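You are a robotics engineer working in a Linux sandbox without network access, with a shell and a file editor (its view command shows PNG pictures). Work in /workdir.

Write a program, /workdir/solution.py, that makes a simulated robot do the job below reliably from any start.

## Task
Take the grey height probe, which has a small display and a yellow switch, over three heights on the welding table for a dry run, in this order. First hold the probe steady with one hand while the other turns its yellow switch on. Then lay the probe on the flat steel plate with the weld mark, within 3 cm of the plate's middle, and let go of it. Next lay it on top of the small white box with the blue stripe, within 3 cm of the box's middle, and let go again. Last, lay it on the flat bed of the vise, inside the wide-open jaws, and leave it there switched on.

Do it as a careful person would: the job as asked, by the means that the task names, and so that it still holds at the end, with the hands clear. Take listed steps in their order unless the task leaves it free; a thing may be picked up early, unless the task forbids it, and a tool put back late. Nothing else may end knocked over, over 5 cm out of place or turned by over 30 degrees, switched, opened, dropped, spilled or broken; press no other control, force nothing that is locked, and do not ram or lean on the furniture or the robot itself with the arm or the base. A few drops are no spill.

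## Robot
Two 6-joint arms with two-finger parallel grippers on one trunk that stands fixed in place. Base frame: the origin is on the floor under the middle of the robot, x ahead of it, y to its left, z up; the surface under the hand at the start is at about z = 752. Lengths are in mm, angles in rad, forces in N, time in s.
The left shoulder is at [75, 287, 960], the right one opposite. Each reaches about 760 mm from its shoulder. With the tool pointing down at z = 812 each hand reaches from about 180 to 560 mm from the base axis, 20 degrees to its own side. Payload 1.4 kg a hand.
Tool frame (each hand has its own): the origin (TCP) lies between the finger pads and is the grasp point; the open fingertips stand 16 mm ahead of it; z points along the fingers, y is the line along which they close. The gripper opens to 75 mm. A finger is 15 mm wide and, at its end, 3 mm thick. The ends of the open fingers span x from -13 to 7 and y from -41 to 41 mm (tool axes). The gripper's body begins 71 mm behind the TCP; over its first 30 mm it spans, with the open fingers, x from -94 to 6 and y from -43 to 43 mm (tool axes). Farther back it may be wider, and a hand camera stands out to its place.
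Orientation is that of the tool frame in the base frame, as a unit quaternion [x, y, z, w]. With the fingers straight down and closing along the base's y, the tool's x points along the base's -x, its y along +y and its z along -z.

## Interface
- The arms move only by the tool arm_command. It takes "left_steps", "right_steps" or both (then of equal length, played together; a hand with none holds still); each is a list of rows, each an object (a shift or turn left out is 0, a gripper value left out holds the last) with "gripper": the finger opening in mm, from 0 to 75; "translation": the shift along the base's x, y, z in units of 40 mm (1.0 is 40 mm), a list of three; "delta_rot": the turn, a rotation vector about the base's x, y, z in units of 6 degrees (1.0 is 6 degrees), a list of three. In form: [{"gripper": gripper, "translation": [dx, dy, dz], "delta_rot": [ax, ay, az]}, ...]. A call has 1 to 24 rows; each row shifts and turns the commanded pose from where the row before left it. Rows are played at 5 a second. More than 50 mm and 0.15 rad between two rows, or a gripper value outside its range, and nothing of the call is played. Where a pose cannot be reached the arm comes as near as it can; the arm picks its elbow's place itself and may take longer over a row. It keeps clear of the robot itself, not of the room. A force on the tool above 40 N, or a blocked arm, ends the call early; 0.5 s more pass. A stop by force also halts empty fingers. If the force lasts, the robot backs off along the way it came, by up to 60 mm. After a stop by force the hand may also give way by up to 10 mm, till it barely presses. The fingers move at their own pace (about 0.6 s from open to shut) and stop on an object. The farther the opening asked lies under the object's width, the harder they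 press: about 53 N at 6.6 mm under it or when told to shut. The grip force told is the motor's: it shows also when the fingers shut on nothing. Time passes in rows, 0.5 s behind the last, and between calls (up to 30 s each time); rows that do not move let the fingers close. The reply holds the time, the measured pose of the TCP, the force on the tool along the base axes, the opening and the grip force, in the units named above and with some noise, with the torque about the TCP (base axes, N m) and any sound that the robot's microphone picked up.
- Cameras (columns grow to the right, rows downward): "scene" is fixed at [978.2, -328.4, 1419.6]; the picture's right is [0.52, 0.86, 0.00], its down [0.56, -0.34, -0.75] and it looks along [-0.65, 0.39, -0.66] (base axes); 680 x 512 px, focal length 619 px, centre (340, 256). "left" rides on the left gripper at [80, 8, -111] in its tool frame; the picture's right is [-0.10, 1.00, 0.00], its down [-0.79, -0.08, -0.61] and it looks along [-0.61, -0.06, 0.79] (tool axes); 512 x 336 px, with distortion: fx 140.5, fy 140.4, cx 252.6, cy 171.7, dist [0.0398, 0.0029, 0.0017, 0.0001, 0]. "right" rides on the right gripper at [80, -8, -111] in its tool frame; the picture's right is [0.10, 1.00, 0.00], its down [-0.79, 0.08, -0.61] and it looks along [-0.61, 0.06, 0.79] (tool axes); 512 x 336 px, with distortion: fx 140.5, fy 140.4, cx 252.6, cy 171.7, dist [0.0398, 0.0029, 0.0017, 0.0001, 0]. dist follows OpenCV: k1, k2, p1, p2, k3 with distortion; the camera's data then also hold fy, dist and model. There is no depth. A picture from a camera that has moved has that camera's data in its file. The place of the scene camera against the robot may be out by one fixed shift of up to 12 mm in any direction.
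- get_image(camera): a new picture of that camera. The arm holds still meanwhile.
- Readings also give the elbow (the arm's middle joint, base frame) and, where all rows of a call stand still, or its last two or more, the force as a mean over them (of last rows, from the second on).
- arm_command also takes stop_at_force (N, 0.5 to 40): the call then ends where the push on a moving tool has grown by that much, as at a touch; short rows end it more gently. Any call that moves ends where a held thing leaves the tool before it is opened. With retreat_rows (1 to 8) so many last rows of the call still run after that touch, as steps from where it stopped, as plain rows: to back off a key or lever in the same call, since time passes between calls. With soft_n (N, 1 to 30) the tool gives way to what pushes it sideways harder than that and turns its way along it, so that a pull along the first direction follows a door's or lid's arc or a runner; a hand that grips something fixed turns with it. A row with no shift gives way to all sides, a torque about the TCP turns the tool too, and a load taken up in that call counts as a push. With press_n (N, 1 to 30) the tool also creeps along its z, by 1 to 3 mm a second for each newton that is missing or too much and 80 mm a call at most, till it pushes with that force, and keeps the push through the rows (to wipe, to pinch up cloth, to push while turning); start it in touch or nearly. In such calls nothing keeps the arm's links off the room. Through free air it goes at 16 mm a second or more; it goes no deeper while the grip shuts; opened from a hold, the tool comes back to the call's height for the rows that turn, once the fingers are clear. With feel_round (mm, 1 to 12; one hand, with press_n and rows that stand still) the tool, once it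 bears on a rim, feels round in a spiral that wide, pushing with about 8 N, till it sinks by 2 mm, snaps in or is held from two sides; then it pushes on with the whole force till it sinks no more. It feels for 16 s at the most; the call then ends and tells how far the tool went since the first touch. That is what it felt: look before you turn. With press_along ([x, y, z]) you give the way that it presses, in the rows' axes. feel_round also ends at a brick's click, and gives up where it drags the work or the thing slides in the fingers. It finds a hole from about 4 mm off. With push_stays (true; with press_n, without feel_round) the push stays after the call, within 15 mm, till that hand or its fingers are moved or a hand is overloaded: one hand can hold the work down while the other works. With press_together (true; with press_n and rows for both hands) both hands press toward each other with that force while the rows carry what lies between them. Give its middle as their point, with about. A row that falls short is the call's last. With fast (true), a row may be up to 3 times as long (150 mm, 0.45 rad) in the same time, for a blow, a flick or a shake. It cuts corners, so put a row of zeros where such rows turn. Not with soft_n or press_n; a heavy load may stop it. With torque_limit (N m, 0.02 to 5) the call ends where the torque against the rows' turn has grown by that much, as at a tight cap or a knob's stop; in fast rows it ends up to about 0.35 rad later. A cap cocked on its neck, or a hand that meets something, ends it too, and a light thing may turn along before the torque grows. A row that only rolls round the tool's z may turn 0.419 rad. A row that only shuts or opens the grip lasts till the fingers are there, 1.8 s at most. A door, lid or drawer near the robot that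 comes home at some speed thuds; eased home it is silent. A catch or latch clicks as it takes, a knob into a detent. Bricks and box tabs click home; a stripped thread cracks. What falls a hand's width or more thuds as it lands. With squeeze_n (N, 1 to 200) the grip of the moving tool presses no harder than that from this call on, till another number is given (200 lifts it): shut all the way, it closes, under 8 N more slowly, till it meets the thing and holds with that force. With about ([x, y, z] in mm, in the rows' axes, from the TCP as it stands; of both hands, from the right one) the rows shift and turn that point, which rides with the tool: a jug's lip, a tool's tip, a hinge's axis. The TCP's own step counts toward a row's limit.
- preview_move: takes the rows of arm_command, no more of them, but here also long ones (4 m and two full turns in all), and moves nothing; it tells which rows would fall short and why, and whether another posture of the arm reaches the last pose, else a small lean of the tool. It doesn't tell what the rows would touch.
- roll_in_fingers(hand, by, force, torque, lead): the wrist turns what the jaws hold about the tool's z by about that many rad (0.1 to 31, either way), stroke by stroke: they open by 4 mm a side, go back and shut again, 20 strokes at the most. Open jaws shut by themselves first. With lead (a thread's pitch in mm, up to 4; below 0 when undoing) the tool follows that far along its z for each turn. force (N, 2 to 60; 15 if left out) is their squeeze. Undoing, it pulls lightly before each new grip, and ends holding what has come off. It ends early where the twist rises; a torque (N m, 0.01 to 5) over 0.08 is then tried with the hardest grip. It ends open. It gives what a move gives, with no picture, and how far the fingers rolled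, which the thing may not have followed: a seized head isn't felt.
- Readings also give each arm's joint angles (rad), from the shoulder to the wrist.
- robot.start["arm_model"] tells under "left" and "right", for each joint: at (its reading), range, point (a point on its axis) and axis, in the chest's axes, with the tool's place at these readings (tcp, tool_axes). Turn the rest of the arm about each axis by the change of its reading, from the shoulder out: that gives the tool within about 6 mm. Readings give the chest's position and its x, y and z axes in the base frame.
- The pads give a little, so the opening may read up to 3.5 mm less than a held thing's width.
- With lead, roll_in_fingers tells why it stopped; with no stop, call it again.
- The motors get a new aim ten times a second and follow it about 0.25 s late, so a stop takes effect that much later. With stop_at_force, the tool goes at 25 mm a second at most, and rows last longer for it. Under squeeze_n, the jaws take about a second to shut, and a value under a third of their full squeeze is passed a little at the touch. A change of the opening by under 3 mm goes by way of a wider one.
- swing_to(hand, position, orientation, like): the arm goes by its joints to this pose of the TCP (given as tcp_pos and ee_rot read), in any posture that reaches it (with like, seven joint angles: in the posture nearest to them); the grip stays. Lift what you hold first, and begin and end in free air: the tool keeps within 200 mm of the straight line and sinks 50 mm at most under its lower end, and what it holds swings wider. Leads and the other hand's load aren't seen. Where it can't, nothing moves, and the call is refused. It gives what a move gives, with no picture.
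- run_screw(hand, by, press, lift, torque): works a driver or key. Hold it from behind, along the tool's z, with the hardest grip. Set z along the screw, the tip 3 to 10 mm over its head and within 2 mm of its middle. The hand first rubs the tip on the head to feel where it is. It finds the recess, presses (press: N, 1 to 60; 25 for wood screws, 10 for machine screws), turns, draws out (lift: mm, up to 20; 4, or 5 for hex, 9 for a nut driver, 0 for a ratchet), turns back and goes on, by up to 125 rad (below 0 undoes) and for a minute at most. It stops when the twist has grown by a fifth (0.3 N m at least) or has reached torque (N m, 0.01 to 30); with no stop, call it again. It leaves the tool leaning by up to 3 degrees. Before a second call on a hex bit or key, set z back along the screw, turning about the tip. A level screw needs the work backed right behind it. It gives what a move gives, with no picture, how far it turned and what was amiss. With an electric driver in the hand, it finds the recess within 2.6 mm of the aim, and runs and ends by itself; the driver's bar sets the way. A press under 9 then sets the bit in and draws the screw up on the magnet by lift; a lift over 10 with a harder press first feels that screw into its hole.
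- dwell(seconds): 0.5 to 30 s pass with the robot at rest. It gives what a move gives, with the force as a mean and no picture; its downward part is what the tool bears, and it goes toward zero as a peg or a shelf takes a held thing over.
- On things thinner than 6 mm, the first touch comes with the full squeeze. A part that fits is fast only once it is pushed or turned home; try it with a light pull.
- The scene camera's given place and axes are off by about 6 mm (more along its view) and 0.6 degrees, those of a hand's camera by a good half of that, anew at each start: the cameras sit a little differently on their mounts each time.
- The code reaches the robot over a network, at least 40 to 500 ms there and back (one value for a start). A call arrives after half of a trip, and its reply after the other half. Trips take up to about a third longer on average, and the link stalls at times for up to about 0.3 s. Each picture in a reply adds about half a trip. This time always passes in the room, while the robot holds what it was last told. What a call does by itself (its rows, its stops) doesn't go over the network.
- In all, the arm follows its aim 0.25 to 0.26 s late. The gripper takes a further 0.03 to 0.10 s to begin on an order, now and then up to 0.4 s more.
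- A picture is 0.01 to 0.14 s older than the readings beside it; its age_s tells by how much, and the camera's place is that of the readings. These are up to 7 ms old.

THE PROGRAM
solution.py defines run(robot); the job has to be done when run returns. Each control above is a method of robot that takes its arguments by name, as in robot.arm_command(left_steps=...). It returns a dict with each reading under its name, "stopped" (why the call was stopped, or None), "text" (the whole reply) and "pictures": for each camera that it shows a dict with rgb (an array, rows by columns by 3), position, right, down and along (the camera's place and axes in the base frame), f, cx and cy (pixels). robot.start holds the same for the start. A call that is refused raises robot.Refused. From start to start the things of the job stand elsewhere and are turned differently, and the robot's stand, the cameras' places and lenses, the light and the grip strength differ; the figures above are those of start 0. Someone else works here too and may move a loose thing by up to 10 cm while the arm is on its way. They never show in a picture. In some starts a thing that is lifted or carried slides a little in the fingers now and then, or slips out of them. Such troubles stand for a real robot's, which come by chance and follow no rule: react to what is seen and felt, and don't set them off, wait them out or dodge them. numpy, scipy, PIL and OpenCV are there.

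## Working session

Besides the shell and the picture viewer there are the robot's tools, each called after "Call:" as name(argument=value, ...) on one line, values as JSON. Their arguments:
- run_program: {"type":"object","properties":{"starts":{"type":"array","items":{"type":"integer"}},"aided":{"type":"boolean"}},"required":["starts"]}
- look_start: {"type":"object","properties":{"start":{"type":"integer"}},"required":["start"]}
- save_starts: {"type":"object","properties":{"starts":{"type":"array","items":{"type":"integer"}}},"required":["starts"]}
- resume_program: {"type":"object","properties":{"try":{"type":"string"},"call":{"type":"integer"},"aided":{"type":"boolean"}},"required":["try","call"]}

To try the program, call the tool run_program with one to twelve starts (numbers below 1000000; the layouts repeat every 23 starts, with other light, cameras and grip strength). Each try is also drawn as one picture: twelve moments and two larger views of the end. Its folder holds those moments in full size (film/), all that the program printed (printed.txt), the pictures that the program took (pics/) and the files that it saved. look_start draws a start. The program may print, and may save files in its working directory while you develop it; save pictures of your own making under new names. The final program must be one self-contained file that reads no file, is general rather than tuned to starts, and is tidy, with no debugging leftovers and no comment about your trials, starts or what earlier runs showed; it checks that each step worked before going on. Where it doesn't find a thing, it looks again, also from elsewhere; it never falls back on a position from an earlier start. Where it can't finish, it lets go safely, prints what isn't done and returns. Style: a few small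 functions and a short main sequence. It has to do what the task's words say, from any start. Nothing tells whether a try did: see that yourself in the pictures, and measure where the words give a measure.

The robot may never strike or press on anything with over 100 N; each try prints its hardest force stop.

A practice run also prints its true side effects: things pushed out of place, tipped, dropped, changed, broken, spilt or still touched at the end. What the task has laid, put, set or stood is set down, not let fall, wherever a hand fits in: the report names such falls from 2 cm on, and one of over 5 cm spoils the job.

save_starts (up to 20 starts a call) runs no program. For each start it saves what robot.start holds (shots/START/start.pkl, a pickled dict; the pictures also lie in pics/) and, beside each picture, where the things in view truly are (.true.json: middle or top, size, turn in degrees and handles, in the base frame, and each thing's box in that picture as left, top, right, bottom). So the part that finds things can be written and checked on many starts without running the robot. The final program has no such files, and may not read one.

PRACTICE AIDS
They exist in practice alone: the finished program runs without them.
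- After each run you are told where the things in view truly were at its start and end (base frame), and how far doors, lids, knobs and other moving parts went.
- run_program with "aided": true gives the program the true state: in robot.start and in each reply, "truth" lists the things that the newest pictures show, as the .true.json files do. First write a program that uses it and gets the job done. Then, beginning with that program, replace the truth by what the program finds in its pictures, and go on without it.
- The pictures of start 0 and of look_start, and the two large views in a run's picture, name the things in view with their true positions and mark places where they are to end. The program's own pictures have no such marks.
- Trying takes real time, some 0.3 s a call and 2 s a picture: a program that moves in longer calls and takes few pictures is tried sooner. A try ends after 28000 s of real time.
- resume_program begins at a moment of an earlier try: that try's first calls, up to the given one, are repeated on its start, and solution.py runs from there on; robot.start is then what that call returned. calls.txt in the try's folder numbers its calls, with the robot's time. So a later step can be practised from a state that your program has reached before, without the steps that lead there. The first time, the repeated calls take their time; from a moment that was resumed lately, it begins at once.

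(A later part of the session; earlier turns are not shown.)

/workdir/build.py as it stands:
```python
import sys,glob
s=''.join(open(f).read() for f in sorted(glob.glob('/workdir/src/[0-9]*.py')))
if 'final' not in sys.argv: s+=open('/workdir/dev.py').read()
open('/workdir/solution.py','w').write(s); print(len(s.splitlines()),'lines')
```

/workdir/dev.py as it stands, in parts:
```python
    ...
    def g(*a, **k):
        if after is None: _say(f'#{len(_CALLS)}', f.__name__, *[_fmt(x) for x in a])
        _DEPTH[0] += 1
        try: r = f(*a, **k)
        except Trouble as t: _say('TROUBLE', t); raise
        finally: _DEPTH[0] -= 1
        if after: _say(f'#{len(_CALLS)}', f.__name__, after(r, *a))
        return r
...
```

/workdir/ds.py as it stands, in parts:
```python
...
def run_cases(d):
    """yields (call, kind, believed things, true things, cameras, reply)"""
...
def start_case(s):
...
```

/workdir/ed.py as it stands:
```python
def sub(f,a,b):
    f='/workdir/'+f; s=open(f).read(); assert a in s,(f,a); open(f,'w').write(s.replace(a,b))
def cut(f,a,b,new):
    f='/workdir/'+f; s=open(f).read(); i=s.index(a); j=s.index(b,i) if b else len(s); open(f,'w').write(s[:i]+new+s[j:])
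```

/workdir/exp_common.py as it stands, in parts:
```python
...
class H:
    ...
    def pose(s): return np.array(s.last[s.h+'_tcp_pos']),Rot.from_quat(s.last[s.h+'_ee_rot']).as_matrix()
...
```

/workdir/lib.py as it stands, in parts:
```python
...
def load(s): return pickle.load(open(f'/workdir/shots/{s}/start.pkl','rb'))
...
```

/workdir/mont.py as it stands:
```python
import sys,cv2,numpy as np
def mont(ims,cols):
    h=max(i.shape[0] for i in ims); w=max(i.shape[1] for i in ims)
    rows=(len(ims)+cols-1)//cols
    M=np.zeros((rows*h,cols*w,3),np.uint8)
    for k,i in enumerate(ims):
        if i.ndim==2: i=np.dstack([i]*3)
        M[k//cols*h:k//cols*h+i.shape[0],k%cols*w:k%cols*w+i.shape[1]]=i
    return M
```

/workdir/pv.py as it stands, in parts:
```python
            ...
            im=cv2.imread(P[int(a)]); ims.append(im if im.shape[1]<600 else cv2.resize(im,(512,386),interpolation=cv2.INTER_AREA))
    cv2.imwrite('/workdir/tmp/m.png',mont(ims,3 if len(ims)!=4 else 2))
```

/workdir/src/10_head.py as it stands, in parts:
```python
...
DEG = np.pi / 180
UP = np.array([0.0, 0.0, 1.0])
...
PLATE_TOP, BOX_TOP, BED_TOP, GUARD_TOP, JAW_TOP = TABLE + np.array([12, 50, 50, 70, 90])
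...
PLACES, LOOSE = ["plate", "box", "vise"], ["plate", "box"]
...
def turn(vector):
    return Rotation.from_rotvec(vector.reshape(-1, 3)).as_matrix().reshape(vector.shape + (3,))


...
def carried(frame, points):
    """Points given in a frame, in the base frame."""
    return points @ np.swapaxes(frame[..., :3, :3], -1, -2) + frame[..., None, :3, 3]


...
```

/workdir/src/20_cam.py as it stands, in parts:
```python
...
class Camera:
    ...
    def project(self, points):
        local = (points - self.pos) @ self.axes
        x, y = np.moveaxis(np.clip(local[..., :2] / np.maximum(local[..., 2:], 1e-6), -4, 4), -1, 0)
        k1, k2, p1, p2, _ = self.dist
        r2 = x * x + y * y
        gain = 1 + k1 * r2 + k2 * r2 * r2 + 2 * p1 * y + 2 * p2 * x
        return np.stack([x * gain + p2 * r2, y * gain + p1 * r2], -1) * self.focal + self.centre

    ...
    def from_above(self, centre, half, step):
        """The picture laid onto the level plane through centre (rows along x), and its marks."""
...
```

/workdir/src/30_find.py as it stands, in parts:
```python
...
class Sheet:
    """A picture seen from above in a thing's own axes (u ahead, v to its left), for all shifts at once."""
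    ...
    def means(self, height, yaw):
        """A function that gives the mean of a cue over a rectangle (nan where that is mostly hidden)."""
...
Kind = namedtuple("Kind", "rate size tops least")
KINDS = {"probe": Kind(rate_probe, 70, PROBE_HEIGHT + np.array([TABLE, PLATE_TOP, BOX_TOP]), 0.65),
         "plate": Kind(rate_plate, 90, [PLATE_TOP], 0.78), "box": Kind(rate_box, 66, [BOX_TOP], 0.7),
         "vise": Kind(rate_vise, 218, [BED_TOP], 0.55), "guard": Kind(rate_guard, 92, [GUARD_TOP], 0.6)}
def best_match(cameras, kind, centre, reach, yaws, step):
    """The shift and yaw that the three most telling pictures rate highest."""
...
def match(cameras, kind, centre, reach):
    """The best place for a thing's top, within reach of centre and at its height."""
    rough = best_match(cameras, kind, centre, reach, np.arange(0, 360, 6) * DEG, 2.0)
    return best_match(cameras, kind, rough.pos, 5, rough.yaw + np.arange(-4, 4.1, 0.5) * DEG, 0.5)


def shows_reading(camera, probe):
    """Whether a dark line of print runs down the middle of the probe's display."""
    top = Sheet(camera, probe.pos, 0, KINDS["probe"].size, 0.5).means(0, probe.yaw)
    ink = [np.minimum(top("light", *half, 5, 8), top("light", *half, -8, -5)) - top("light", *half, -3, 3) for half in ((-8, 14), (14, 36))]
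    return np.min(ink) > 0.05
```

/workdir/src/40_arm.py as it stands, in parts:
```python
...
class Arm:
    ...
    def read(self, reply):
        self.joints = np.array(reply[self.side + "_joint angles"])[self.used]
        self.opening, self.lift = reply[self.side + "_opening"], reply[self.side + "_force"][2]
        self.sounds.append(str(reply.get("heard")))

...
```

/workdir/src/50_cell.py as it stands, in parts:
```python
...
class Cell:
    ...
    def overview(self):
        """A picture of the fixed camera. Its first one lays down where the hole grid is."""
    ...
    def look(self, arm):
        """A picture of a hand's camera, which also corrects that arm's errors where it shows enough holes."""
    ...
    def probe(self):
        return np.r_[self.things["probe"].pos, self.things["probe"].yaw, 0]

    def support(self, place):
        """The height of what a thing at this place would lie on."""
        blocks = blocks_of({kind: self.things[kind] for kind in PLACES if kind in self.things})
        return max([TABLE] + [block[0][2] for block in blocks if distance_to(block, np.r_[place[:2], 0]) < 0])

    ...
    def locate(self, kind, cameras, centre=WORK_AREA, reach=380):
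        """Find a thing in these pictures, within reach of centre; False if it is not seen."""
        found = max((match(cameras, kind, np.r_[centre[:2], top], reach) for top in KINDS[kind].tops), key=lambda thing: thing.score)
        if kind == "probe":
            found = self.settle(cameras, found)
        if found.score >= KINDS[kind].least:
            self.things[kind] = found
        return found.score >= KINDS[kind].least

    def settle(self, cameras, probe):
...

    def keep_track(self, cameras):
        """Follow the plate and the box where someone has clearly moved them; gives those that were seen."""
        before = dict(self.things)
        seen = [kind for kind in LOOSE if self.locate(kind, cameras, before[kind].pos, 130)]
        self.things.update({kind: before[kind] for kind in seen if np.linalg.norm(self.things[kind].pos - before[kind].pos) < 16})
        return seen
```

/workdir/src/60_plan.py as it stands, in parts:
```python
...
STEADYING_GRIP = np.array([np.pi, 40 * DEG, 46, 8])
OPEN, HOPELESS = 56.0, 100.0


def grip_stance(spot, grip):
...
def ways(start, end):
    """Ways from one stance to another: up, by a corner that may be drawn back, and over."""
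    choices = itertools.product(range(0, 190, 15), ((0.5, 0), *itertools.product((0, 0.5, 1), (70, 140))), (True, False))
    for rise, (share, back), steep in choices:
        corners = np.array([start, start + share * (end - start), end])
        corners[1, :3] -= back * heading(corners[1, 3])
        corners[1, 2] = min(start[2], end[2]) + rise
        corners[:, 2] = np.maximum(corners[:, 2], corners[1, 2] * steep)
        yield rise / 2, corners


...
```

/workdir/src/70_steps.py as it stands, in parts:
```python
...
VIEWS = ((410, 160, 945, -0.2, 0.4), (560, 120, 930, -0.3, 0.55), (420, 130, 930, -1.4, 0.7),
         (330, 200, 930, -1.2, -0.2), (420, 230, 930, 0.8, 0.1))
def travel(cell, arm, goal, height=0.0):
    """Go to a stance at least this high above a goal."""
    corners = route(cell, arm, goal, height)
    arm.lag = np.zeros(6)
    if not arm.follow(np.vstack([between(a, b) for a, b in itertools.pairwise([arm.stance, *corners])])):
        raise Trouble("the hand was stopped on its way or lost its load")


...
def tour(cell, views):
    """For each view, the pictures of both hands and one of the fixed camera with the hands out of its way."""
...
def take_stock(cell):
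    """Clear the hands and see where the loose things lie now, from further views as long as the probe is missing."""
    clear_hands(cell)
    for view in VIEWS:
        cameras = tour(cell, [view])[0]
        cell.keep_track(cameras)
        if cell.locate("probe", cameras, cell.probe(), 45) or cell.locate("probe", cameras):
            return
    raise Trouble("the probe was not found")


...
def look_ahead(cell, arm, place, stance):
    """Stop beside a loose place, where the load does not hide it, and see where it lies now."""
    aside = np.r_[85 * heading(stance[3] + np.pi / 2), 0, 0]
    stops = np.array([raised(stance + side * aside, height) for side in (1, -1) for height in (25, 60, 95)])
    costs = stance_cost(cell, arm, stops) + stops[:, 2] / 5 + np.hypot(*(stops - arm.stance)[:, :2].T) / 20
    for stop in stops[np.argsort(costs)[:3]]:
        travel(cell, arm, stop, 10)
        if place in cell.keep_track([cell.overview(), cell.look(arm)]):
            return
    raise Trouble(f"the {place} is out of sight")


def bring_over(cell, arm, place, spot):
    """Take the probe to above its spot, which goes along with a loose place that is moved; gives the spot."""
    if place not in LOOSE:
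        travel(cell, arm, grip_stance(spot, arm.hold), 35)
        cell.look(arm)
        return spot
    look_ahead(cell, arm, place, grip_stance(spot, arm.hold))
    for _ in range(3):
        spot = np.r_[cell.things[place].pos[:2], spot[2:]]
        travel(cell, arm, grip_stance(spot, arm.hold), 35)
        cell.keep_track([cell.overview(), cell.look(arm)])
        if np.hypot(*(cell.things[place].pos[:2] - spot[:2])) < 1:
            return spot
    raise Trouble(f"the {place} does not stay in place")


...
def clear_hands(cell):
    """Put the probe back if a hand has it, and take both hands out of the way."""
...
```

```bash
cd /workdir; sed -n '150,600p' runs/018_start50/trace.txt | grep -E "locate|TROUBLE|!!|carry|route" | cut -c1-170 | head -120
```

```text
            #197 route [325.   -5.7 879.7 -93.    0. ][328.7  64.2 879.7 -93.    0. ][290.  380.  950.   17.2  11.5]
        #206 locate plate (130) False  TRUE [325.   -6.3 758. ] 87.0 tilt 0 sw 60.0
        #206 locate box (130) True [ 383.7 -188.4  802. ] -151d s=1.51 TRUE [ 384.  -190.3  777. ] -153.0 tilt 0 sw 60.0
        #206 locate probe (45) True [327.6  -9.1 794. ] 87d s=1.34 TRUE [328.  -10.3 779. ] 87.0 tilt 0 sw 60.0
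    #206 carry  box right [0. 0. 0.] [ 383.1 -189.3  832.    27.5    0. ]
          #207 route [ 290.  -380.   950.   -17.2   11.5][323.9 -79.  846.   87.    0. ][327.6  -9.1 846.   87.    0. ]
        #219 route [327.6  -9.1 821.   87.    0. ][335.5 -61.6 821.   57.2   0. ][ 343.5 -114.1  860.4   27.5    0. ]
      #222 locate plate (130) True [324.5  -6.  764. ] 88d s=1.09 TRUE [325.   -6.3 758. ] 87.0 tilt 0 sw 60.0
      #222 locate box (130) True [ 383.1 -189.3  802. ] -152d s=1.23 TRUE [ 384.  -190.3  777. ] -153.0 tilt 0 sw 60.0
        #222 route [ 343.5 -114.1  860.4   27.5    0. ][ 363.1 -151.8  860.4   27.5    0. ][ 382.7 -189.5  860.4   27.5    0. ]
      #225 locate plate (130) True [324.5  -6.  764. ] 87d s=1.18 TRUE [325.   -6.3 758. ] 87.0 tilt 0 sw 60.0
      #225 locate box (130) False  TRUE [ 384.  -190.3  777. ] -153.0 tilt 0 sw 60.0
            #242 route [ 382.7 -189.5  869.4   27.5    0. ][ 258.5 -254.2  869.4   27.5    0. ][ 290.  -380.   950.   -17.2   11.5]
        #251 locate plate (130) True [325.7  -3.6 764. ] 85d s=1.34 TRUE [325.   -6.3 758. ] 87.0 tilt 0 sw 60.0
        #251 locate box (130) True [ 344.2 -134.8  802. ] -146d s=0.75 TRUE [ 384.  -190.3  777. ] -153.0 tilt 0 sw 60.0
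        #251 locate probe (45) True [ 388.  -187.6  830. ] 27d s=1.05 TRUE [ 389.  -188.3  817. ] 27.0 tilt 0 sw 60.0
  TROUBLE the probe does not lie in the middle of the box
  #258 locate plate (130) True [326.6  -5.2 764. ] -95d s=1.34 TRUE [325.   -6.3 758. ] 87.0 tilt 0 sw 60.0
  #258 locate box (130) True [ 344.6 -134.5  802. ] -147d s=0.75 TRUE [ 384.  -190.3  777. ] -153.0 tilt 0 sw 60.0
  #258 locate probe (45) True [ 388.3 -188.   830. ] 27d s=1.05 TRUE [ 389.  -188.3  817. ] 27.0 tilt 0 sw 60.0
    #258 carry  box right [0. 0. 0.] [ 344.2 -134.8  832.    33.5    0. ]
          #259 route [ 290.  -380.   950.   -17.2   11.5][ 326.2 -220.3  882.    27.5    0. ][ 388.3 -188.   882.    27.5    0. ]
        #271 route [ 388.3 -188.   857.    27.5    0. ][ 389.4 -197.   857.    30.5    0. ][ 390.5 -206.   858.1   33.5    0. ]
      #274 locate plate (130) True [324.5  -6.5 764. ] -92d s=1.20 TRUE [325.   -6.3 758. ] 87.0 tilt 0 sw 60.0
      #274 locate box (130) False  TRUE [ 384.  -190.3  777. ] -153.0 tilt 0 sw 60.0
        #274 route [ 390.5 -206.   858.1   33.5    0. ][ 343.6 -135.2  858.1   33.5    0. ][296.7 -64.3 858.1  33.5   0. ]
      #277 locate plate (130) True [325.5  -6.1 764. ] 88d s=0.95 TRUE [325.   -6.3 758. ] 87.0 tilt 0 sw 60.0
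      #277 locate box (130) True [ 383.5 -189.   802. ] -153d s=1.21 TRUE [ 384.  -190.3  777. ] -153.0 tilt 0 sw 60.0
        #277 route [296.7 -64.3 858.1  33.5   0. ][ 339.8 -126.8  858.1   33.5    0. ][ 382.9 -189.3  858.1   33.5    0. ]
      #280 locate plate (130) True [324.5  -6.  764. ] 87d s=1.19 TRUE [325.   -6.3 758. ] 87.0 tilt 0 sw 60.0
      #280 locate box (130) False  TRUE [ 384.  -190.3  777. ] -153.0 tilt 0 sw 60.0
            #297 route [ 382.9 -189.3  867.1   33.5    0. ][ 266.2 -266.6  867.1   33.5    0. ][ 290.  -380.   950.   -17.2   11.5]
        #306 locate plate (130) True [326.1  -5.1 764. ] 85d s=1.36 TRUE [325.   -6.3 758. ] 87.0 tilt 0 sw 60.0
        #306 locate box (130) True [ 344.2 -134.1  802. ] -146d s=0.74 TRUE [ 384.  -190.3  777. ] -153.0 tilt 0 sw 60.0
        #306 locate probe (45) True [ 386.8 -188.4  830. ] 34d s=1.05 TRUE [ 388.  -189.3  817. ] 33.0 tilt 0 sw 60.0
  TROUBLE the probe does not lie in the middle of the box
  #313 locate plate (130) True [325.2  -6.1 764. ] 87d s=1.28 TRUE [325.   -6.3 758. ] 87.0 tilt 0 sw 60.0
  #313 locate box (130) True [ 354.6 -129.7  802. ] -142d s=0.75 TRUE [ 384.  -190.3  777. ] -153.0 tilt 0 sw 60.0
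  #313 locate probe (45) True [ 386.5 -187.9  830. ] 34d s=1.07 TRUE [ 388.  -189.3  817. ] 33.0 tilt 0 sw 60.0
    #313 carry  box right [0. 0. 0.] [ 344.2 -134.1  832.    34.     0. ]
          #314 route [ 290.  -380.   950.   -17.2   11.5][ 328.1 -226.6  882.    33.5    0. ][ 386.5 -187.9  882.    33.5    0. ]
        #325 route [ 386.5 -187.9  857.    33.5    0. ][ 389.1 -196.3  857.    33.8    0. ][ 391.7 -204.6  859.3   34.     0. ]
      #328 locate plate (130) True [324.5  -6.5 764. ] 88d s=1.20 TRUE [325.   -6.3 758. ] 87.0 tilt 0 sw 60.0
      #328 locate box (130) False  TRUE [ 384.  -190.3  777. ] -153.0 tilt 0 sw 60.0
        #328 route [ 391.7 -204.6  859.3   34.     0. ][ 344.1 -134.1  859.3   34.     0. ][296.6 -63.7 859.3  34.    0. ]
      #331 locate plate (130) True [326.   -5.1 764. ] 88d s=0.95 TRUE [325.   -6.3 758. ] 87.0 tilt 0 sw 60.0
      #331 locate box (130) True [ 383.1 -188.4  802. ] -152d s=1.21 TRUE [ 384.  -190.3  777. ] -153.0 tilt 0 sw 60.0
        #331 route [296.6 -63.7 859.3  34.    0. ][ 339.8 -126.1  859.3   34.     0. ][ 383.  -188.5  859.3   34.     0. ]
      #334 locate plate (130) True [324.5  -6.  764. ] 87d s=1.19 TRUE [325.   -6.3 758. ] 87.0 tilt 0 sw 60.0
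      #334 locate box (130) False  TRUE [ 384.  -190.3  777. ] -153.0 tilt 0 sw 60.0
            #352 route [ 383.  -188.5  879.3   34.     0. ][ 325.  -227.6  879.3   34.     0. ][ 290.  -380.   950.   -17.2   11.5]
        #360 locate plate (130) True [326.1  -4.7 764. ] 84d s=1.30 TRUE [325.   -6.3 758. ] 87.0 tilt 0 sw 60.0
        #360 locate box (130) True [ 344.6 -135.5  802. ] -146d s=0.75 TRUE [ 384.  -190.3  777. ] -153.0 tilt 0 sw 60.0
        #360 locate probe (45) True [ 384.3 -187.6  830. ] 34d s=1.07 TRUE [ 385.  -188.3  817. ] 34.0 tilt 0 sw 60.0
  TROUBLE the probe does not lie in the middle of the box
  #367 locate plate (130) True [325.2  -6.1 764. ] 87d s=1.28 TRUE [325.   -6.3 758. ] 87.0 tilt 0 sw 60.0
  #367 locate box (130) True [ 355.8 -130.5  802. ] -142d s=0.76 TRUE [ 384.  -190.3  777. ] -153.0 tilt 0 sw 60.0
  #367 locate probe (45) True [ 384.4 -187.5  830. ] 34d s=1.06 TRUE [ 385.  -188.3  817. ] 34.0 tilt 0 sw 60.0
    #367 carry  box right [0. 0. 0.] [ 344.6 -135.5  832.    34.     0. ]
          #368 route [ 290.  -380.   950.   -17.2   11.5][ 326.3 -226.7  882.    34.     0. ][ 384.4 -187.5  882.    34.     0. ]
        #379 route [ 384.4 -187.5  857.    34.     0. ][ 388.2 -196.7  857.    34.     0. ][ 392.1 -206.   858.4   34.     0. ]
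      #382 locate plate (130) True [324.5  -6.5 764. ] 87d s=1.20 TRUE [325.   -6.3 758. ] 87.0 tilt 0 sw 60.0
      #382 locate box (130) False  TRUE [ 384.  -190.3  777. ] -153.0 tilt 0 sw 60.0
        #382 route [ 392.1 -206.   858.4   34.     0. ][ 344.5 -135.5  858.4   34.     0. ][297.  -65.  858.4  34.    0. ]
      #385 locate plate (130) True [325.5  -5.6 764. ] 87d s=0.95 TRUE [325.   -6.3 758. ] 87.0 tilt 0 sw 60.0
      #385 locate box (130) True [ 383.  -188.9  802. ] -152d s=1.21 TRUE [ 384.  -190.3  777. ] -153.0 tilt 0 sw 60.0
        #385 route [297.  -65.  858.4  34.    0. ][ 340.  -127.   858.4   34.     0. ][ 382.9 -189.   858.4   34.     0. ]
      #388 locate plate (130) True [324.5  -6.  764. ] 87d s=1.19 TRUE [325.   -6.3 758. ] 87.0 tilt 0 sw 60.0
      #388 locate box (130) False  TRUE [ 384.  -190.3  777. ] -153.0 tilt 0 sw 60.0
            #406 route [ 382.9 -189.   867.4   34.     0. ][ 266.9 -267.3  867.4   34.     0. ][ 290.  -380.   950.   -17.2   11.5]
        #415 locate plate (130) True [325.1  -5.7 764. ] -93d s=1.28 TRUE [325.   -6.3 758. ] 87.0 tilt 0 sw 60.0
        #415 locate box (130) True [ 344.3 -134.9  802. ] -146d s=0.73 TRUE [ 384.  -190.3  777. ] -153.0 tilt 0 sw 60.0
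        #415 locate probe (45) True [ 383.6 -189.7  830. ] 34d s=1.07 TRUE [ 385.  -190.3  817. ] 34.0 tilt 0 sw 60.0
  TROUBLE the probe does not lie in the middle of the box
  #422 locate plate (130) True [325.5  -6.1 764. ] -93d s=1.29 TRUE [325.   -6.3 758. ] 87.0 tilt 0 sw 60.0
  #422 locate box (130) True [ 355.9 -129.5  802. ] -144d s=0.77 TRUE [ 384.  -190.3  777. ] -153.0 tilt 0 sw 60.0
  #422 locate probe (45) True [ 383.6 -189.7  830. ] 34d s=1.06 TRUE [ 385.  -190.3  817. ] 34.0 tilt 0 sw 60.0
    #422 carry  box right [0. 0. 0.] [ 344.3 -134.9  832.    34.     0. ]
          #423 route [ 290.  -380.   950.   -17.2   11.5][ 325.6 -228.9  882.    34.     0. ][ 383.6 -189.7  882.    34.     0. ]
        #434 route [ 383.6 -189.7  857.    34.     0. ][ 387.3 -197.8  857.    34.     0. ][ 391.1 -205.9  857.3   34.     0. ]
      #437 locate plate (130) True [325.   -6.6 764. ] 87d s=1.20 TRUE [325.   -6.3 758. ] 87.0 tilt 0 sw 60.0
      #437 locate box (130) True [ 396.7 -177.2  802. ] -143d s=0.70 TRUE [ 384.  -190.3  777. ] -153.0 tilt 0 sw 60.0
        #437 route [ 391.1 -205.9  857.3   34.     0. ][ 393.5 -191.8  857.3   34.     0. ][ 395.9 -177.7  857.3   34.     0. ]
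      #440 locate plate (130) True [325.   -5.6 764. ] 87d s=1.18 TRUE [325.   -6.3 758. ] 87.0 tilt 0 sw 60.0
      #440 locate box (130) False  TRUE [ 384.  -190.3  777. ] -153.0 tilt 0 sw 60.0
            #458 route [ 395.9 -177.7  877.3   34.     0. ][ 337.9 -216.8  877.3   34.     0. ][ 290.  -380.   950.   -17.2   11.5]
        #466 locate plate (130) True [325.   -5.7 764. ] 87d s=1.29 TRUE [325.   -6.3 758. ] 87.0 tilt 0 sw 60.0
        #466 locate box (130) True [ 343.9 -135.2  802. ] -146d s=0.73 TRUE [ 384.  -190.3  777. ] -153.0 tilt 0 sw 60.0
        #466 locate probe (45) True [ 399.4 -178.3  830. ] 35d s=1.14 TRUE [ 400.  -178.3  817. ] 34.0 tilt 0 sw 60.0
  TROUBLE the probe does not lie in the middle of the box
  #473 locate plate (130) True [325.1  -6.1 764. ] -93d s=1.28 TRUE [325.   -6.3 758. ] 87.0 tilt 0 sw 60.0
  #473 locate box (130) True [ 344.5 -134.3  802. ] -146d s=0.73 TRUE [ 384.  -190.3  777. ] -153.0 tilt 0 sw 60.0
  #473 locate probe (45) True [ 400.1 -178.4  830. ] 36d s=1.16 TRUE [ 400.  -178.3  817. ] 34.0 tilt 0 sw 60.0
    #473 carry  box right [0. 0. 0.] [ 343.9 -135.2  832.    34.5    0. ]
          #474 route [ 290.  -380.   950.   -17.2   11.5][ 343.4 -219.6  882.    36.     0. ][ 400.1 -178.4  882.    36.     0. ]
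        #485 route [ 400.1 -178.4  857.    36.     0. ][ 395.9 -192.   857.    35.2    0. ][ 391.7 -205.6  858.6   34.5    0. ]
      #488 locate plate (130) True [324.5  -6.5 764. ] 87d s=1.20 TRUE [325.   -6.3 758. ] 87.0 tilt 0 sw 60.0
      #488 locate box (130) False  TRUE [ 384.  -190.3  777. ] -153.0 tilt 0 sw 60.0
        #488 route [ 391.7 -205.6  858.6   34.5    0. ][ 343.5 -135.5  858.6   34.5    0. ][295.4 -65.5 858.6  34.5   0. ]
        #489 t=1043.3 !! ['stopped: stopped in row 9 (right hand): the held thing left the tool; the commanded pose is now the measured one']
        TROUBLE the hand was stopped on its way or lost its load
      TROUBLE the hand was stopped on its way or lost its load
    TROUBLE the hand was stopped on its way or lost its load
  TROUBLE the hand was stopped on its way or lost its load
    #489 route [302.4 -81.5 858.9  34.2  -0.3][ 244.5 -120.9  858.9   34.2   -0.3][ 290.  -380.   950.   -17.2   11.5]
```

```bash
cd /workdir; cat > tmp/a.py <<'E'
import sys; sys.path.insert(0,'/workdir')
from ds import *
from mont import mont
ims=[]
for call,kind,things,true,cams,reply in run_cases('018_start50'):
    if kind=='box' and call in (251,437):
        b=things['box']
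        for c in cams:
            im=c.from_above(b.pos,160,0.8)[0][...,::-1].copy()
            s=best_match([c],'box',b.pos,2,np.array([b.yaw]),1).score
            cv2.putText(im,f'{call} {c.name} {s:.2f}',(4,16),0,0.55,(0,255,255),1)
            pts=carried(pose(b.pos*0,turn(b.yaw*UP)),np.array([[45,30,0],[45,-30,0],[-45,-30,0],[-45,30,0.]]))[:,:2]/0.8+160
            cv2.polylines(im,[pts[:,::-1].round().astype(np.int32)],True,(0,0,255),1)
            ims.append(im)
cv2.imwrite('tmp/m.png',mont(ims,3))
E
OMP_NUM_THREADS=1 python3 tmp/a.py
```

```text
(no output)
```

View /workdir/tmp/m.png

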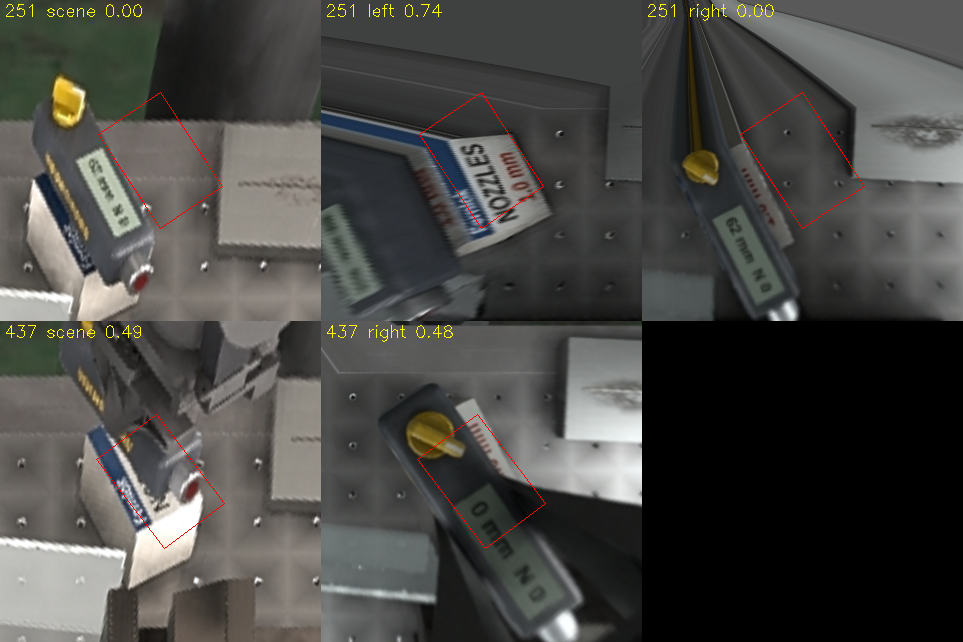

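```bash
cd /workdir; grep -n "out of sight" runs/018_start51/trace.txt | head -3; n=$(grep -n "out of sight" runs/018_start51/trace.txt | head -1 | cut -d: -f1); sed -n "$((n-26)),$((n+40))p" runs/018_start51/trace.txt | grep -E "locate|TROUBLE|!!|carry|route|learn" | cut -c1-170
```

```text
152:      TROUBLE the box is out of sight
153:    TROUBLE the box is out of sight
154:  TROUBLE the box is out of sight
    #167 carry  box right [180.   0.   0.] [ 245.2 -193.7  832.   461.5   28.6]
          #168 route [ 290.  -380.   950.   -17.2   11.5][ 283.5 -151.   846.     9.7    5.7][277.   78.1 846.   36.5   0. ]
        #173 learn right True [ 0.1  0.6 -1.5] [ 0.3  0.2 -0. ] mount [-2.2  3.2  2. ]
        #182 route [277.   78.1 821.   36.5   0. ][302.7 -49.3 821.  -21.    0. ][ 328.5 -176.7  860.3  -78.5    0. ]
      #186 learn right True [1.7 1.9 0.9] [-1.   0.  -0.3] mount [-2.2  3.4  2. ]
      #186 locate plate (130) True [272.   80.7 764. ] -170d s=0.84 TRUE [271.2  79.8 758. ] -170.0 tilt 0 sw 60.0
      #186 locate box (130) False  TRUE [ 306.2 -201.2  777. ] 135.0 tilt 0 sw 60.0
        #186 route [ 328.5 -176.7  860.3  -78.5    0. ][ 328.5 -176.7  860.3  -78.5    0. ][ 328.5 -176.7  895.3  -78.5    0. ]
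      #189 learn right True [-0.1 -0.9 -2.6] [ 0.1 -0.6 -0. ] mount [-2.2  3.4  2. ]
      #189 locate plate (130) True [272.5  80.8 764. ] -170d s=0.84 TRUE [271.2  79.8 758. ] -170.0 tilt 0 sw 60.0
      #189 locate box (130) False  TRUE [ 306.2 -201.2  777. ] 135.0 tilt 0 sw 60.0
        #189 route [ 328.5 -176.7  895.3  -78.5    0. ][ 328.5 -176.7  895.3  -78.5    0. ][ 328.5 -176.7  930.3  -78.5    0. ]
      #192 learn right True [-1.  -0.2 -2.9] [ 0.  -0.6  0.3] mount [-2.2  3.4  2.1]
      #192 locate plate (130) True [272.5  80.8 764. ] -170d s=0.83 TRUE [271.2  79.8 758. ] -170.0 tilt 0 sw 60.0
      #192 locate box (130) False  TRUE [ 306.2 -201.2  777. ] 135.0 tilt 0 sw 60.0
      TROUBLE the box is out of sight
    TROUBLE the box is out of sight
  TROUBLE the box is out of sight
      #192 route [ 328.5 -176.7  930.3  -78.5    0. ][302.7 -49.3 822.3 -21.    0. ][277.   78.1 822.3  36.5   0. ]
      #212 route [277.   78.1 842.3  36.5   0. ][ 283.5 -151.   842.3    9.7    5.7][ 290.  -380.   950.   -17.2   11.5]
  #217 learn left True [-0.8  0.9  0.1] [-0.2 -0.1  0.1] mount [ 5.   0.2 -2.2]
  #220 learn right True [-0.5 -1.2  0.1] [0.1 0.4 0.1] mount [-2.1  3.5  1.9]
  #222 locate plate (130) False  TRUE [271.2  79.8 758. ] -170.0 tilt 0 sw 60.0
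  #222 locate box (130) True [ 306.3 -199.7  802. ] 135d s=0.87 TRUE [ 306.2 -201.2  777. ] 135.0 tilt 0 sw 60.0
  #222 locate probe (45) True [279.3  76.6 794. ] -142d s=0.94 TRUE [278.2  75.8 779. ] -142.0 tilt 0 sw 60.0
    #222 carry  box right [180.   0.   0.] [ 306.3 -199.7  832.   135.5    0. ]
          #223 route [ 290.  -380.   950.   -17.2   11.5][ 284.7 -151.7  846.    10.4    5.7][279.3  76.6 846.   38.    0. ]
        #228 learn right True [ 0.4 -0.2 -1.8] [ 0.1 -0.  -0.1] mount [-2.1  3.5  1.9]
        #238 route [279.3  76.6 821.   38.    0. ][315.5 -89.5 821.  -44.5   0. ][ 365.5 -138.6  857.4  -44.5    0. ]
      #242 learn right True [ 0.7 -0.3 -1.1] [ 0.2 -0.6  0.5] mount [-2.2  3.5  1.9]
      #242 locate plate (130) True [272.   80.7 764. ] -170d s=0.83 TRUE [271.2  79.8 758. ] -170.0 tilt 0 sw 60.0
      #242 locate box (130) True [ 306.7 -199.3  802. ] 135d s=0.91 TRUE [ 306.2 -201.2  777. ] 135.0 tilt 0 sw 60.0
        #242 route [ 365.5 -138.6  857.4  -44.5    0. ][ 335.7 -168.9  857.4  -44.5    0. ][ 305.9 -199.2  857.4  -44.5    0. ]
      #245 learn right True [ 0.5 -0.1 -0.7] [ 0.1 -0.1  0.2] mount [-2.3  3.5  1.9]
      #245 locate plate (130) True [272.   80.7 764. ] -170d s=0.83 TRUE [271.2  79.8 758. ] -170.0 tilt 0 sw 60.0
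      #245 locate box (130) False  TRUE [ 306.2 -201.2  777. ] 135.0 tilt 0 sw 60.0
```

```bash
cd /workdir; cat > tmp/a.py <<'E'
import sys; sys.path.insert(0,'/workdir')
from ds import *
import copy
def holes_in(cams,t):
    return sum(np.nan_to_num(Sheet(c,t.pos,0,66,1.5).means(0,t.yaw)("hole",-40,40,-25,25)).item() for c in cams)
def blank(c,b):
    c=copy.deepcopy(c)
    pts=carried(pose(b.pos,turn(b.yaw*UP)),np.array([[60,30,0],[60,-20,0],[-60,-20,0],[-60,30,0.]]))
    cv2.fillConvexPoly(c.rgb,c.project(pts).round().astype(np.int32),(70,72,78)); return c
for s in range(23):
    T,cams=start_case(s); b=T['box']
    t=match(cams[:1],'box',b.pos,130); f=match([blank(c,b) for c in cams[:1]],'box',b.pos,130); g=match([blank(c,b) for c in cams],'box',b.pos,130)
    print(s,f'yaw {b.yaw/DEG:.0f} scene true {t.score:.2f} off {np.linalg.norm(t.pos-b.pos):.0f} holes {holes_in(cams,t):.3f}| hidden: scene {f.score:.2f} off {np.linalg.norm(f.pos-b.pos):.0f} holes {holes_in(cams,f):.3f} | all {g.score:.2f} off {np.linalg.norm(g.pos-b.pos):.0f} holes {holes_in(cams,g):.3f}')
E
OMP_NUM_THREADS=1 python3 tmp/a.py
```

```text
0 yaw -84 scene true 0.88 off 1 holes 0.000| hidden: scene 0.30 off 124 holes 0.000 | all 0.48 off 5 holes 0.000
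1 yaw -68 scene true 0.87 off 2 holes 0.000| hidden: scene 0.32 off 6 holes 0.000 | all 0.52 off 6 holes 0.000
2 yaw 131 scene true 0.91 off 1 holes 0.000| hidden: scene 0.38 off 78 holes 0.000 | all 0.62 off 5 holes 0.000
3 yaw -35 scene true 0.85 off 0 holes 0.000| hidden: scene 0.45 off 148 holes 0.000 | all 0.45 off 148 holes 0.000
4 yaw -153 scene true 0.84 off 2 holes 0.000| hidden: scene 0.34 off 33 holes 0.000 | all 0.49 off 16 holes 0.000
5 yaw 131 scene true 0.88 off 2 holes 0.000| hidden: scene 0.53 off 149 holes 0.000 | all 0.53 off 149 holes 0.000
6 yaw 158 scene true 0.79 off 2 holes 0.000| hidden: scene 0.39 off 16 holes 0.000 | all 0.53 off 15 holes 0.000
7 yaw 54 scene true 0.82 off 1 holes 0.000| hidden: scene 0.15 off 157 holes 0.057 | all 0.44 off 32 holes 0.018
8 yaw 96 scene true 0.90 off 1 holes 0.000| hidden: scene 0.35 off 14 holes 0.000 | all 0.43 off 13 holes 0.000
9 yaw 179 scene true 0.85 off 2 holes 0.000| hidden: scene 0.41 off 16 holes 0.000 | all 0.69 off 17 holes 0.000
10 yaw -3 scene true 0.92 off 1 holes 0.000| hidden: scene 0.22 off 70 holes 0.033 | all 0.34 off 34 holes 0.000
11 yaw 82 scene true 0.91 off 1 holes 0.000| hidden: scene 0.34 off 4 holes 0.000 | all 0.34 off 4 holes 0.000
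12 yaw 135 scene true 0.88 off 2 holes 0.000| hidden: scene 0.36 off 5 holes 0.000 | all 0.67 off 14 holes 0.000
13 yaw 148 scene true 0.84 off 2 holes 0.000| hidden: scene 0.41 off 16 holes 0.000 | all 0.49 off 14 holes 0.000
14 yaw 33 scene true 0.86 off 1 holes 0.000| hidden: scene 0.32 off 16 holes 0.000 | all 0.51 off 4 holes 0.000
15 yaw -178 scene true 0.93 off 2 holes 0.000| hidden: scene 0.32 off 2 holes 0.000 | all 0.37 off 16 holes 0.007
16 yaw -15 scene true 0.93 off 1 holes 0.000| hidden: scene 0.29 off 62 holes 0.021 | all 0.28 off 49 holes 0.026
17 yaw -28 scene true 0.95 off 1 holes 0.000| hidden: scene 0.22 off 18 holes 0.007 | all 0.39 off 50 holes 0.031
18 yaw 59 scene true 0.82 off 1 holes 0.000| hidden: scene 0.33 off 53 holes 0.000 | all 0.33 off 35 holes 0.008
19 yaw 8 scene true 0.56 off 0 holes 0.000| hidden: scene 0.34 off 84 holes 0.000 | all 0.34 off 84 holes 0.000
20 yaw -28 scene true 0.88 off 0 holes 0.000| hidden: scene 0.26 off 170 holes 0.000 | all 0.27 off 150 holes 0.031
21 yaw 144 scene true 0.85 off 2 holes 0.000| hidden: scene 0.42 off 16 holes 0.000 | all 0.71 off 14 holes 0.000
22 yaw -127 scene true 0.84 off 3 holes 0.000| hidden: scene 0.26 off 4 holes 0.000 | all 0.52 off 6 holes 0.000
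```

```bash
cd /workdir; cat > tmp/b.py <<'E'
import sys; sys.path.insert(0,'/workdir')
from ds import *
def holes_in(cams,t):
    return sum(np.nan_to_num(Sheet(c,t.pos,0,66,1.5).means(0,t.yaw)("hole",-40,40,-25,25)).item() for c in cams)
for d in sorted(glob.glob('runs/018_start*')):
    out=[]
    for call,kind,things,true,cams,reply in run_cases(d.split('/')[1]):
        if kind not in LOOSE or kind not in true: continue
        t=match(cams,kind,true[kind].pos,130); off=np.linalg.norm(t.pos-true[kind].pos); h=holes_in(cams,t)
        if t.score>0.6 and (off>8 or h>0.002 or t.score<0.85): out.append(f'{call}{kind[0]}{len(cams)} {t.score:.2f}'+(f' OFF{off:.0f}' if off>8 else '')+(f' h{h:.3f}' if h>0.002 else ''))
    print(d[-2:],'; '.join(out),flush=True)
E
OMP_NUM_THREADS=1 python3 tmp/b.py
```

```text
47 144p2 0.78
48 145p2 0.85; 151p2 0.75; 183p3 0.71; 210p3 0.64 OFF16; 226p2 0.80
50 175p2 0.68 OFF12; 175b2 0.85; 206p3 0.75; 251b3 0.75 OFF68 h0.031; 258b3 0.74 OFF68 h0.032; 274b2 0.68 OFF17; 306b3 0.74 OFF69 h0.044; 313b3 0.74 OFF68 h0.026; 360b3 0.75 OFF67 h0.028; 367b3 0.76 OFF66 h0.032; 382b2 0.61 OFF18; 415b3 0.73 OFF68 h0.015; 422b3 0.77 OFF67 h0.033; 437b2 0.70 OFF18; 466b3 0.73 OFF68 h0.016; 473b3 0.73 OFF69 h0.018; 488b2 0.61 OFF16
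51 134p2 0.80; 137p2 0.76; 167p3 0.65 OFF17; 186p2 0.84; 189p2 0.84; 192p2 0.84; 242p2 0.84; 245p2 0.83
52 52b3 0.80; 81b3 0.80; 128b3 0.80; 180b3 0.80; 199p2 0.65; 199b2 0.82; 231p3 0.71; 231b3 0.80; 316b3 0.80
53 136p2 0.67; 186b2 0.60; 211b3 0.69 OFF42
55 235p2 0.83; 238p2 0.75
57 197p2 0.74
```

```bash
cd /workdir; cat > tmp/e.py <<'E'
import sys; sys.path.insert(0,'/workdir')
from ed import *
sub('src/30_find.py','"box": Kind(rate_box, 66, [BOX_TOP], 0.7),','"box": Kind(rate_box, 66, [BOX_TOP], 0.73),')
sub('src/30_find.py','''def shows_reading(camera, probe):''','''def shows_holes(cameras, thing):
    """Whether the table's holes are seen where the top of a plate or box would hide them."""
    tops = [Sheet(camera, thing.pos, 0, 50, 1.5).means(0, thing.yaw) for camera in cameras]
    return np.nansum([top("hole", -40, 40, -25, 25) for top in tops]) > 0.012


def shows_reading(camera, probe):''')
sub('src/50_cell.py','''        if found.score >= KINDS[kind].least:
            self.things[kind] = found
        return found.score >= KINDS[kind].least
''','''        if found.score < KINDS[kind].least or kind in LOOSE and shows_holes(cameras, found):
            return False
        self.things[kind] = found
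        return True
''')
cut('src/50_cell.py','    def keep_track(self, cameras):',None,'''    def keep_track(self, cameras, kinds=LOOSE):
        """Follow the plate and the box where someone has clearly moved them; gives those that were seen."""
        before = dict(self.things)
        seen = [kind for kind in kinds if self.locate(kind, cameras, before[kind].pos, 130)]
        self.things.update({kind: before[kind] for kind in seen if np.linalg.norm(self.things[kind].pos - before[kind].pos) < 20})
        return seen


''')
sub('src/70_steps.py','''    clear_hands(cell)
    for view in VIEWS:
        cameras = tour(cell, [view])[0]
        cell.keep_track(cameras)
''','''    clear_hands(cell)
    uncovered = [kind for kind in LOOSE if cell.support(cell.probe()) not in KINDS[kind].tops]
    for view in VIEWS:
        cameras = tour(cell, [view])[0]
        cell.keep_track(cameras, uncovered)
''')
sub('src/70_steps.py','''    for stop in stops[np.argsort(costs)[:3]]:
        travel(cell, arm, stop, 10)
        if place in cell.keep_track([cell.overview(), cell.look(arm)]):
            return
''','''    for _ in range(3):
        stop = stops[costs.argmin()]
        travel(cell, arm, stop, 10)
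        if place in cell.keep_track([cell.overview(), cell.look(arm)]):
            return
        costs += 1000 / (1 + np.linalg.norm(stops - stop, axis=1))  # the next look is from elsewhere
''')
sub('src/60_plan.py','''corners[:, 2] = np.maximum(corners[:, 2], corners[1, 2] * steep)''','''corners[:, 2] = np.maximum(corners[:, 2], max(LOWEST_WAY, corners[1, 2] * steep))''')
sub('src/60_plan.py','''OPEN, HOPELESS = 56.0, 100.0
''','''OPEN, HOPELESS = 56.0, 100.0
LOWEST_WAY = BOX_TOP + 36  # a held probe then clears the box wherever someone may push that
''')
E
python3 tmp/e.py; sed -n '/def keep_track/,$p' src/50_cell.py | cat -A | tail -4 | cut -c1-80; cat sim.sh; python3 build.py; cat > tmp/c.py <<'E'
import sys; sys.path.insert(0,'/workdir')
import pickle,re,glob,numpy as np
# sag at the end of loaded travels
for d in sorted(glob.glob('runs/018_start*'))[:8]:
    C,_=pickle.load(open(d+'/calls.pkl','rb')); L=open(d+'/trace.txt').read().split('\n'); out=[]
    for i,l in enumerate(L):
        if ' route ' in l and i+1<len(L) and 'learn' in L[i+1]:
            z=float(re.findall(r'\[([^\]]*)\]',l)[-1].split()[2]); n=int(L[i+1].split()[0][1:]); side=L[i+1].split()[2]
            out.append((round(C[n-1][2][side+'_tcp_pos'][2]-z),C[n-1][2][side+'_opening']<45))
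    print(d[-2:],[a for a,b in out if b],[a for a,b in out if not b])
E
python3 tmp/c.py
```

```text
        self.things.update({kind: before[kind] for kind in seen if np.linalg.nor
        return seen$
$
$
export OMP_NUM_THREADS=1; (python3 t_sim.py "$1[0::2]" $2 > tmp/a.txt 2>&1 &  python3 t_sim.py "$1[1::2]" $2 > tmp/b.txt 2>&1; wait); cat tmp/a.txt tmp/b.txt | sed 's/\([0-9]\)\. */\1 /g; s/\[ */[/g; s/ \]/]/g; s/ | R40\/46 KNOB z0>[^|]*|/ K/' | cut -c1-${3:-330}
1035 linesTraceback (most recent call last):
  File "/workdir/tmp/c.py", line 9, in <module>
    out.append((round(C[n-1][2][side+'_tcp_pos'][2]-z),C[n-1][2][side+'_opening']<45))
                      ~~~~~~~~~^^^^^^^^^^^^^^^^^
KeyError: 'left_tcp_pos'
```

```bash
cd /workdir; cat > tmp/c.py <<'E'
import sys; sys.path.insert(0,'/workdir')
import pickle,re,glob,numpy as np
for d in sorted(glob.glob('runs/018_start*'))[:8]:
    C,_=pickle.load(open(d+'/calls.pkl','rb')); L=open(d+'/trace.txt').read().split('\n'); out=[]
    for i,l in enumerate(L):
        if ' route ' in l and i+1<len(L) and 'learn' in L[i+1]:
            z=float(re.findall(r'\[([^\]]*)\]',l)[-1].split()[2]); n=int(L[i+1].split()[0][1:]); side=L[i+1].split()[2]
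            while C[n-1][0]!='arm_command': n-=1
            r=C[n-1][2]
            out.append((round(r[side+'_tcp_pos'][2]-z),r[side+'_opening']<45))
    print(d[-2:],[a for a,b in out if b],[a for a,b in out if not b])
E
python3 tmp/c.py; cat build.py; bash sim.sh 'range(23)' '' 200
```

```text
47 [-8, -3, -6, -2, 1, 1, 2, 6] [4, -5, 14, 3, -6, 7, -6, 5, -5]
48 [-9, -5, -7, 2, -3, 0, 2] [-6, 3, -6, 11, 1, -7, 10, -8, 7, -8, 4, -9]
50 [2, -4, -8, 3, -5, -2, -11, -3, -4, -4, 3, 1, 0, 3, 3, 2, 5, 3, 4, 3, -1] [5, 1, -5, 24, 5, -5, 6, -5, 4, -5, 5, -5, 6, -5, 6, -5, 8]
51 [-1, 4, -4, -5, 0, -2, -5, -5, -2, 0, 6] [5, -5, 12, 5, -2, 11, -2, 13, -3, 4, -2]
52 [-2, 2, -3, 10, 0, 0, -6, 1, 0, 0] [8, 9, 5, 1, 10, 3, 1, 6, -1, 3, 1]
53 [5, 9, 1, -3, 3, 0, 1] [5, 1, 7, 8, 1, 6, 2, 2, 1]
55 [-4, -7, 2, -7, -8, -3, 3, 7, -2, -15] [-6, 6, -7, 13, -7, 1, 2, -6, 14, 5, -6, 11, -6, 13, -6, 2, -7]
57 [-9, 9, -1, 4, 1, -1, 4, 0, -1, 0] [8, 0, 8, 9, 5, 7]
import sys,glob
s=''.join(open(f).read() for f in sorted(glob.glob('/workdir/src/[0-9]*.py')))
if 'final' not in sys.argv: s+=open('/workdir/dev.py').read()
open('/workdir/solution.py','w').write(s); print(len(s.splitlines()),'lines')
0 L50/36 z64>[460 -160]-90 K R0/0 z64>[363 63]-31 | R0/0 z85>[341 -147]-84 | R50/24 z85>[645 -88]-180 | room4 204c 262s cpu25
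2 L12/0 z64>[420 240]-105 K L0/0 z64>[262 10]47 | R0/0 z85>[261 -184]-64 | R24/0 z85>[492 -4]180 | room3 203c 256s cpu23
4 L50/0 z64>[380 180]-90 K L0/0 z64>[318 -0]-93 | R1/0 z85>[377 -184]-153 | R24/12 z85>[550 -54]180 | room3 200c 243s cpu21
6 L12/0 z64>[420 180]-90 K L0/0 z64>[321 14]-53 | R0/0 z85>[355 -292]158 | R12/12 z85>[545 -171]-180 | room3 199c 244s cpu26
8 L44/0 z64>[320 80]-120 K R0/12 z82>[425 -12]146 | R0/0 z85>[347 -157]-84 | R50/24 z85>[592 46]-180 | room4 209c 265s cpu25
10 L50/0 z64>[320 40]-120 K R0/0 z64>[449 -43]-47 | R0/0 z85>[458 -248]177 | R50/24 z100>[650 -4]-180 | room4 209c 263s cpu25
12 L50/12 z64>[380 180]-90 K L0/0 z64>[336 -18]-6 | R0/0 z85>[311 -174]90 | R50/24 z85>[645 -13]-0 | room4 204c 260s cpu22
14 L12/0 z64>[480 60]-120 K L0/0 z64>[330 112]-24 | R0/0 z85>[321 -178]-117 | L50/24 z85>[595 -16]-0 | room4 204c 262s cpu19
16 L0/0 z64>[460 180]-90 K L0/0 z64>[264 -59]-48 | R0/0 z85>[375 -214]-60 | R24/12 z100>[556 -55]-0 | room2 201c 241s cpu25
18 L24/0 z64>[420 40]-120 K L0/0 z64>[292 186]103 | R24/0 z85>[397 -232]89 | L50/24 z100>[617 45]180 | room3 205c 263s cpu20
20 L50/0 z64>[440 180]-90 K L0/0 z64>[431 -19]-146 | R0/12 z85>[460 -222]122 | R50/24 z100>[645 -53]180 | room4 205c 257s cpu25
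22 L53/42 z64>[460 120]-90 K L0/0 z64>[356 -83]-145 | R1/0 z85>[397 -268]-127 | R50/24 z85>[645 -152]180 | room4 200c 250s cpu23
1 L50/0 z64>[400 180]-90 K L0/0 z64>[287 16]14 | R0/0 z85>[425 -220]-53 | R50/24 z85>[649 -55]-0 | room4 204c 257s cpu30
3 L0/0 z64>[420 -40]-135 K L0/0 z64>[380 114]-2 | R24/0 z85>[372 -217]-35 | L50/24 z85>[603 -4]0 | room3 207c 266s cpu27
5 L0/0 z64>[400 240]-105 K L0/0 z64>[268 82]41 | R0/0 z85>[242 -193]-79 | R24/12 z85>[518 -4]180 | room3 203c 261s cpu23
7 L0/0 z64>[440 60]-105 K L0/0 z64>[287 -52]33 | R0/0 z85>[396 -264]54 | R50/24 z85>[595 -44]-0 | room4 201c 245s cpu22
9 L0/12 z64>[380 240]-105 K L0/0 z64>[351 70]156 | R0/0 z85>[406 -104]179 | L50/24 z85>[595 40]-180 | room4 203c 253s cpu23
11 L50/0 z64>[400 0]-75 K R0/0 z64>[366 -223]-79 | R0/0 z85>[517 -226]-98 | R50/24 z85>[645 -156]-180 | room4 201c 244s cpu26
13 L50/0 z64>[500 100]-105 K L0/0 z64>[312 37]70 | R0/0 z85>[397 -179]-32 | R50/24 z85>[652 -4]-0 | room4 203c 265s cpu20
15 L24/0 z64>[420 220]-90 K L0/0 z64>[380 40]14 | R12/12 z85>[533 -128]2 | R67/42 z85>[737 -4]-0 | room3 204c 263s cpu24
17 L50/0 z64>[400 0]-60 K R0/0 z64>[348 -195]146 | R0/0 z85>[436 -416]152 | R50/24 z100>[645 -195]-180 | room4 202c 249s cpu26
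19 L44/12 z64>[360 -60]-120 K L0/0 z64>[370 122]-80 | R24/0 z85>[369 -248]158 | L50/24 z85>[645 30]-180 | room3 206c 263s cpu24
21 L24/0 z64>[380 0]-120 K R0/0 z64>[263 -260]-134 | R0/0 z85>[421 -354]114 | R24/0 z100>[595 -224]180 | room2 201c 244s cpu27
```

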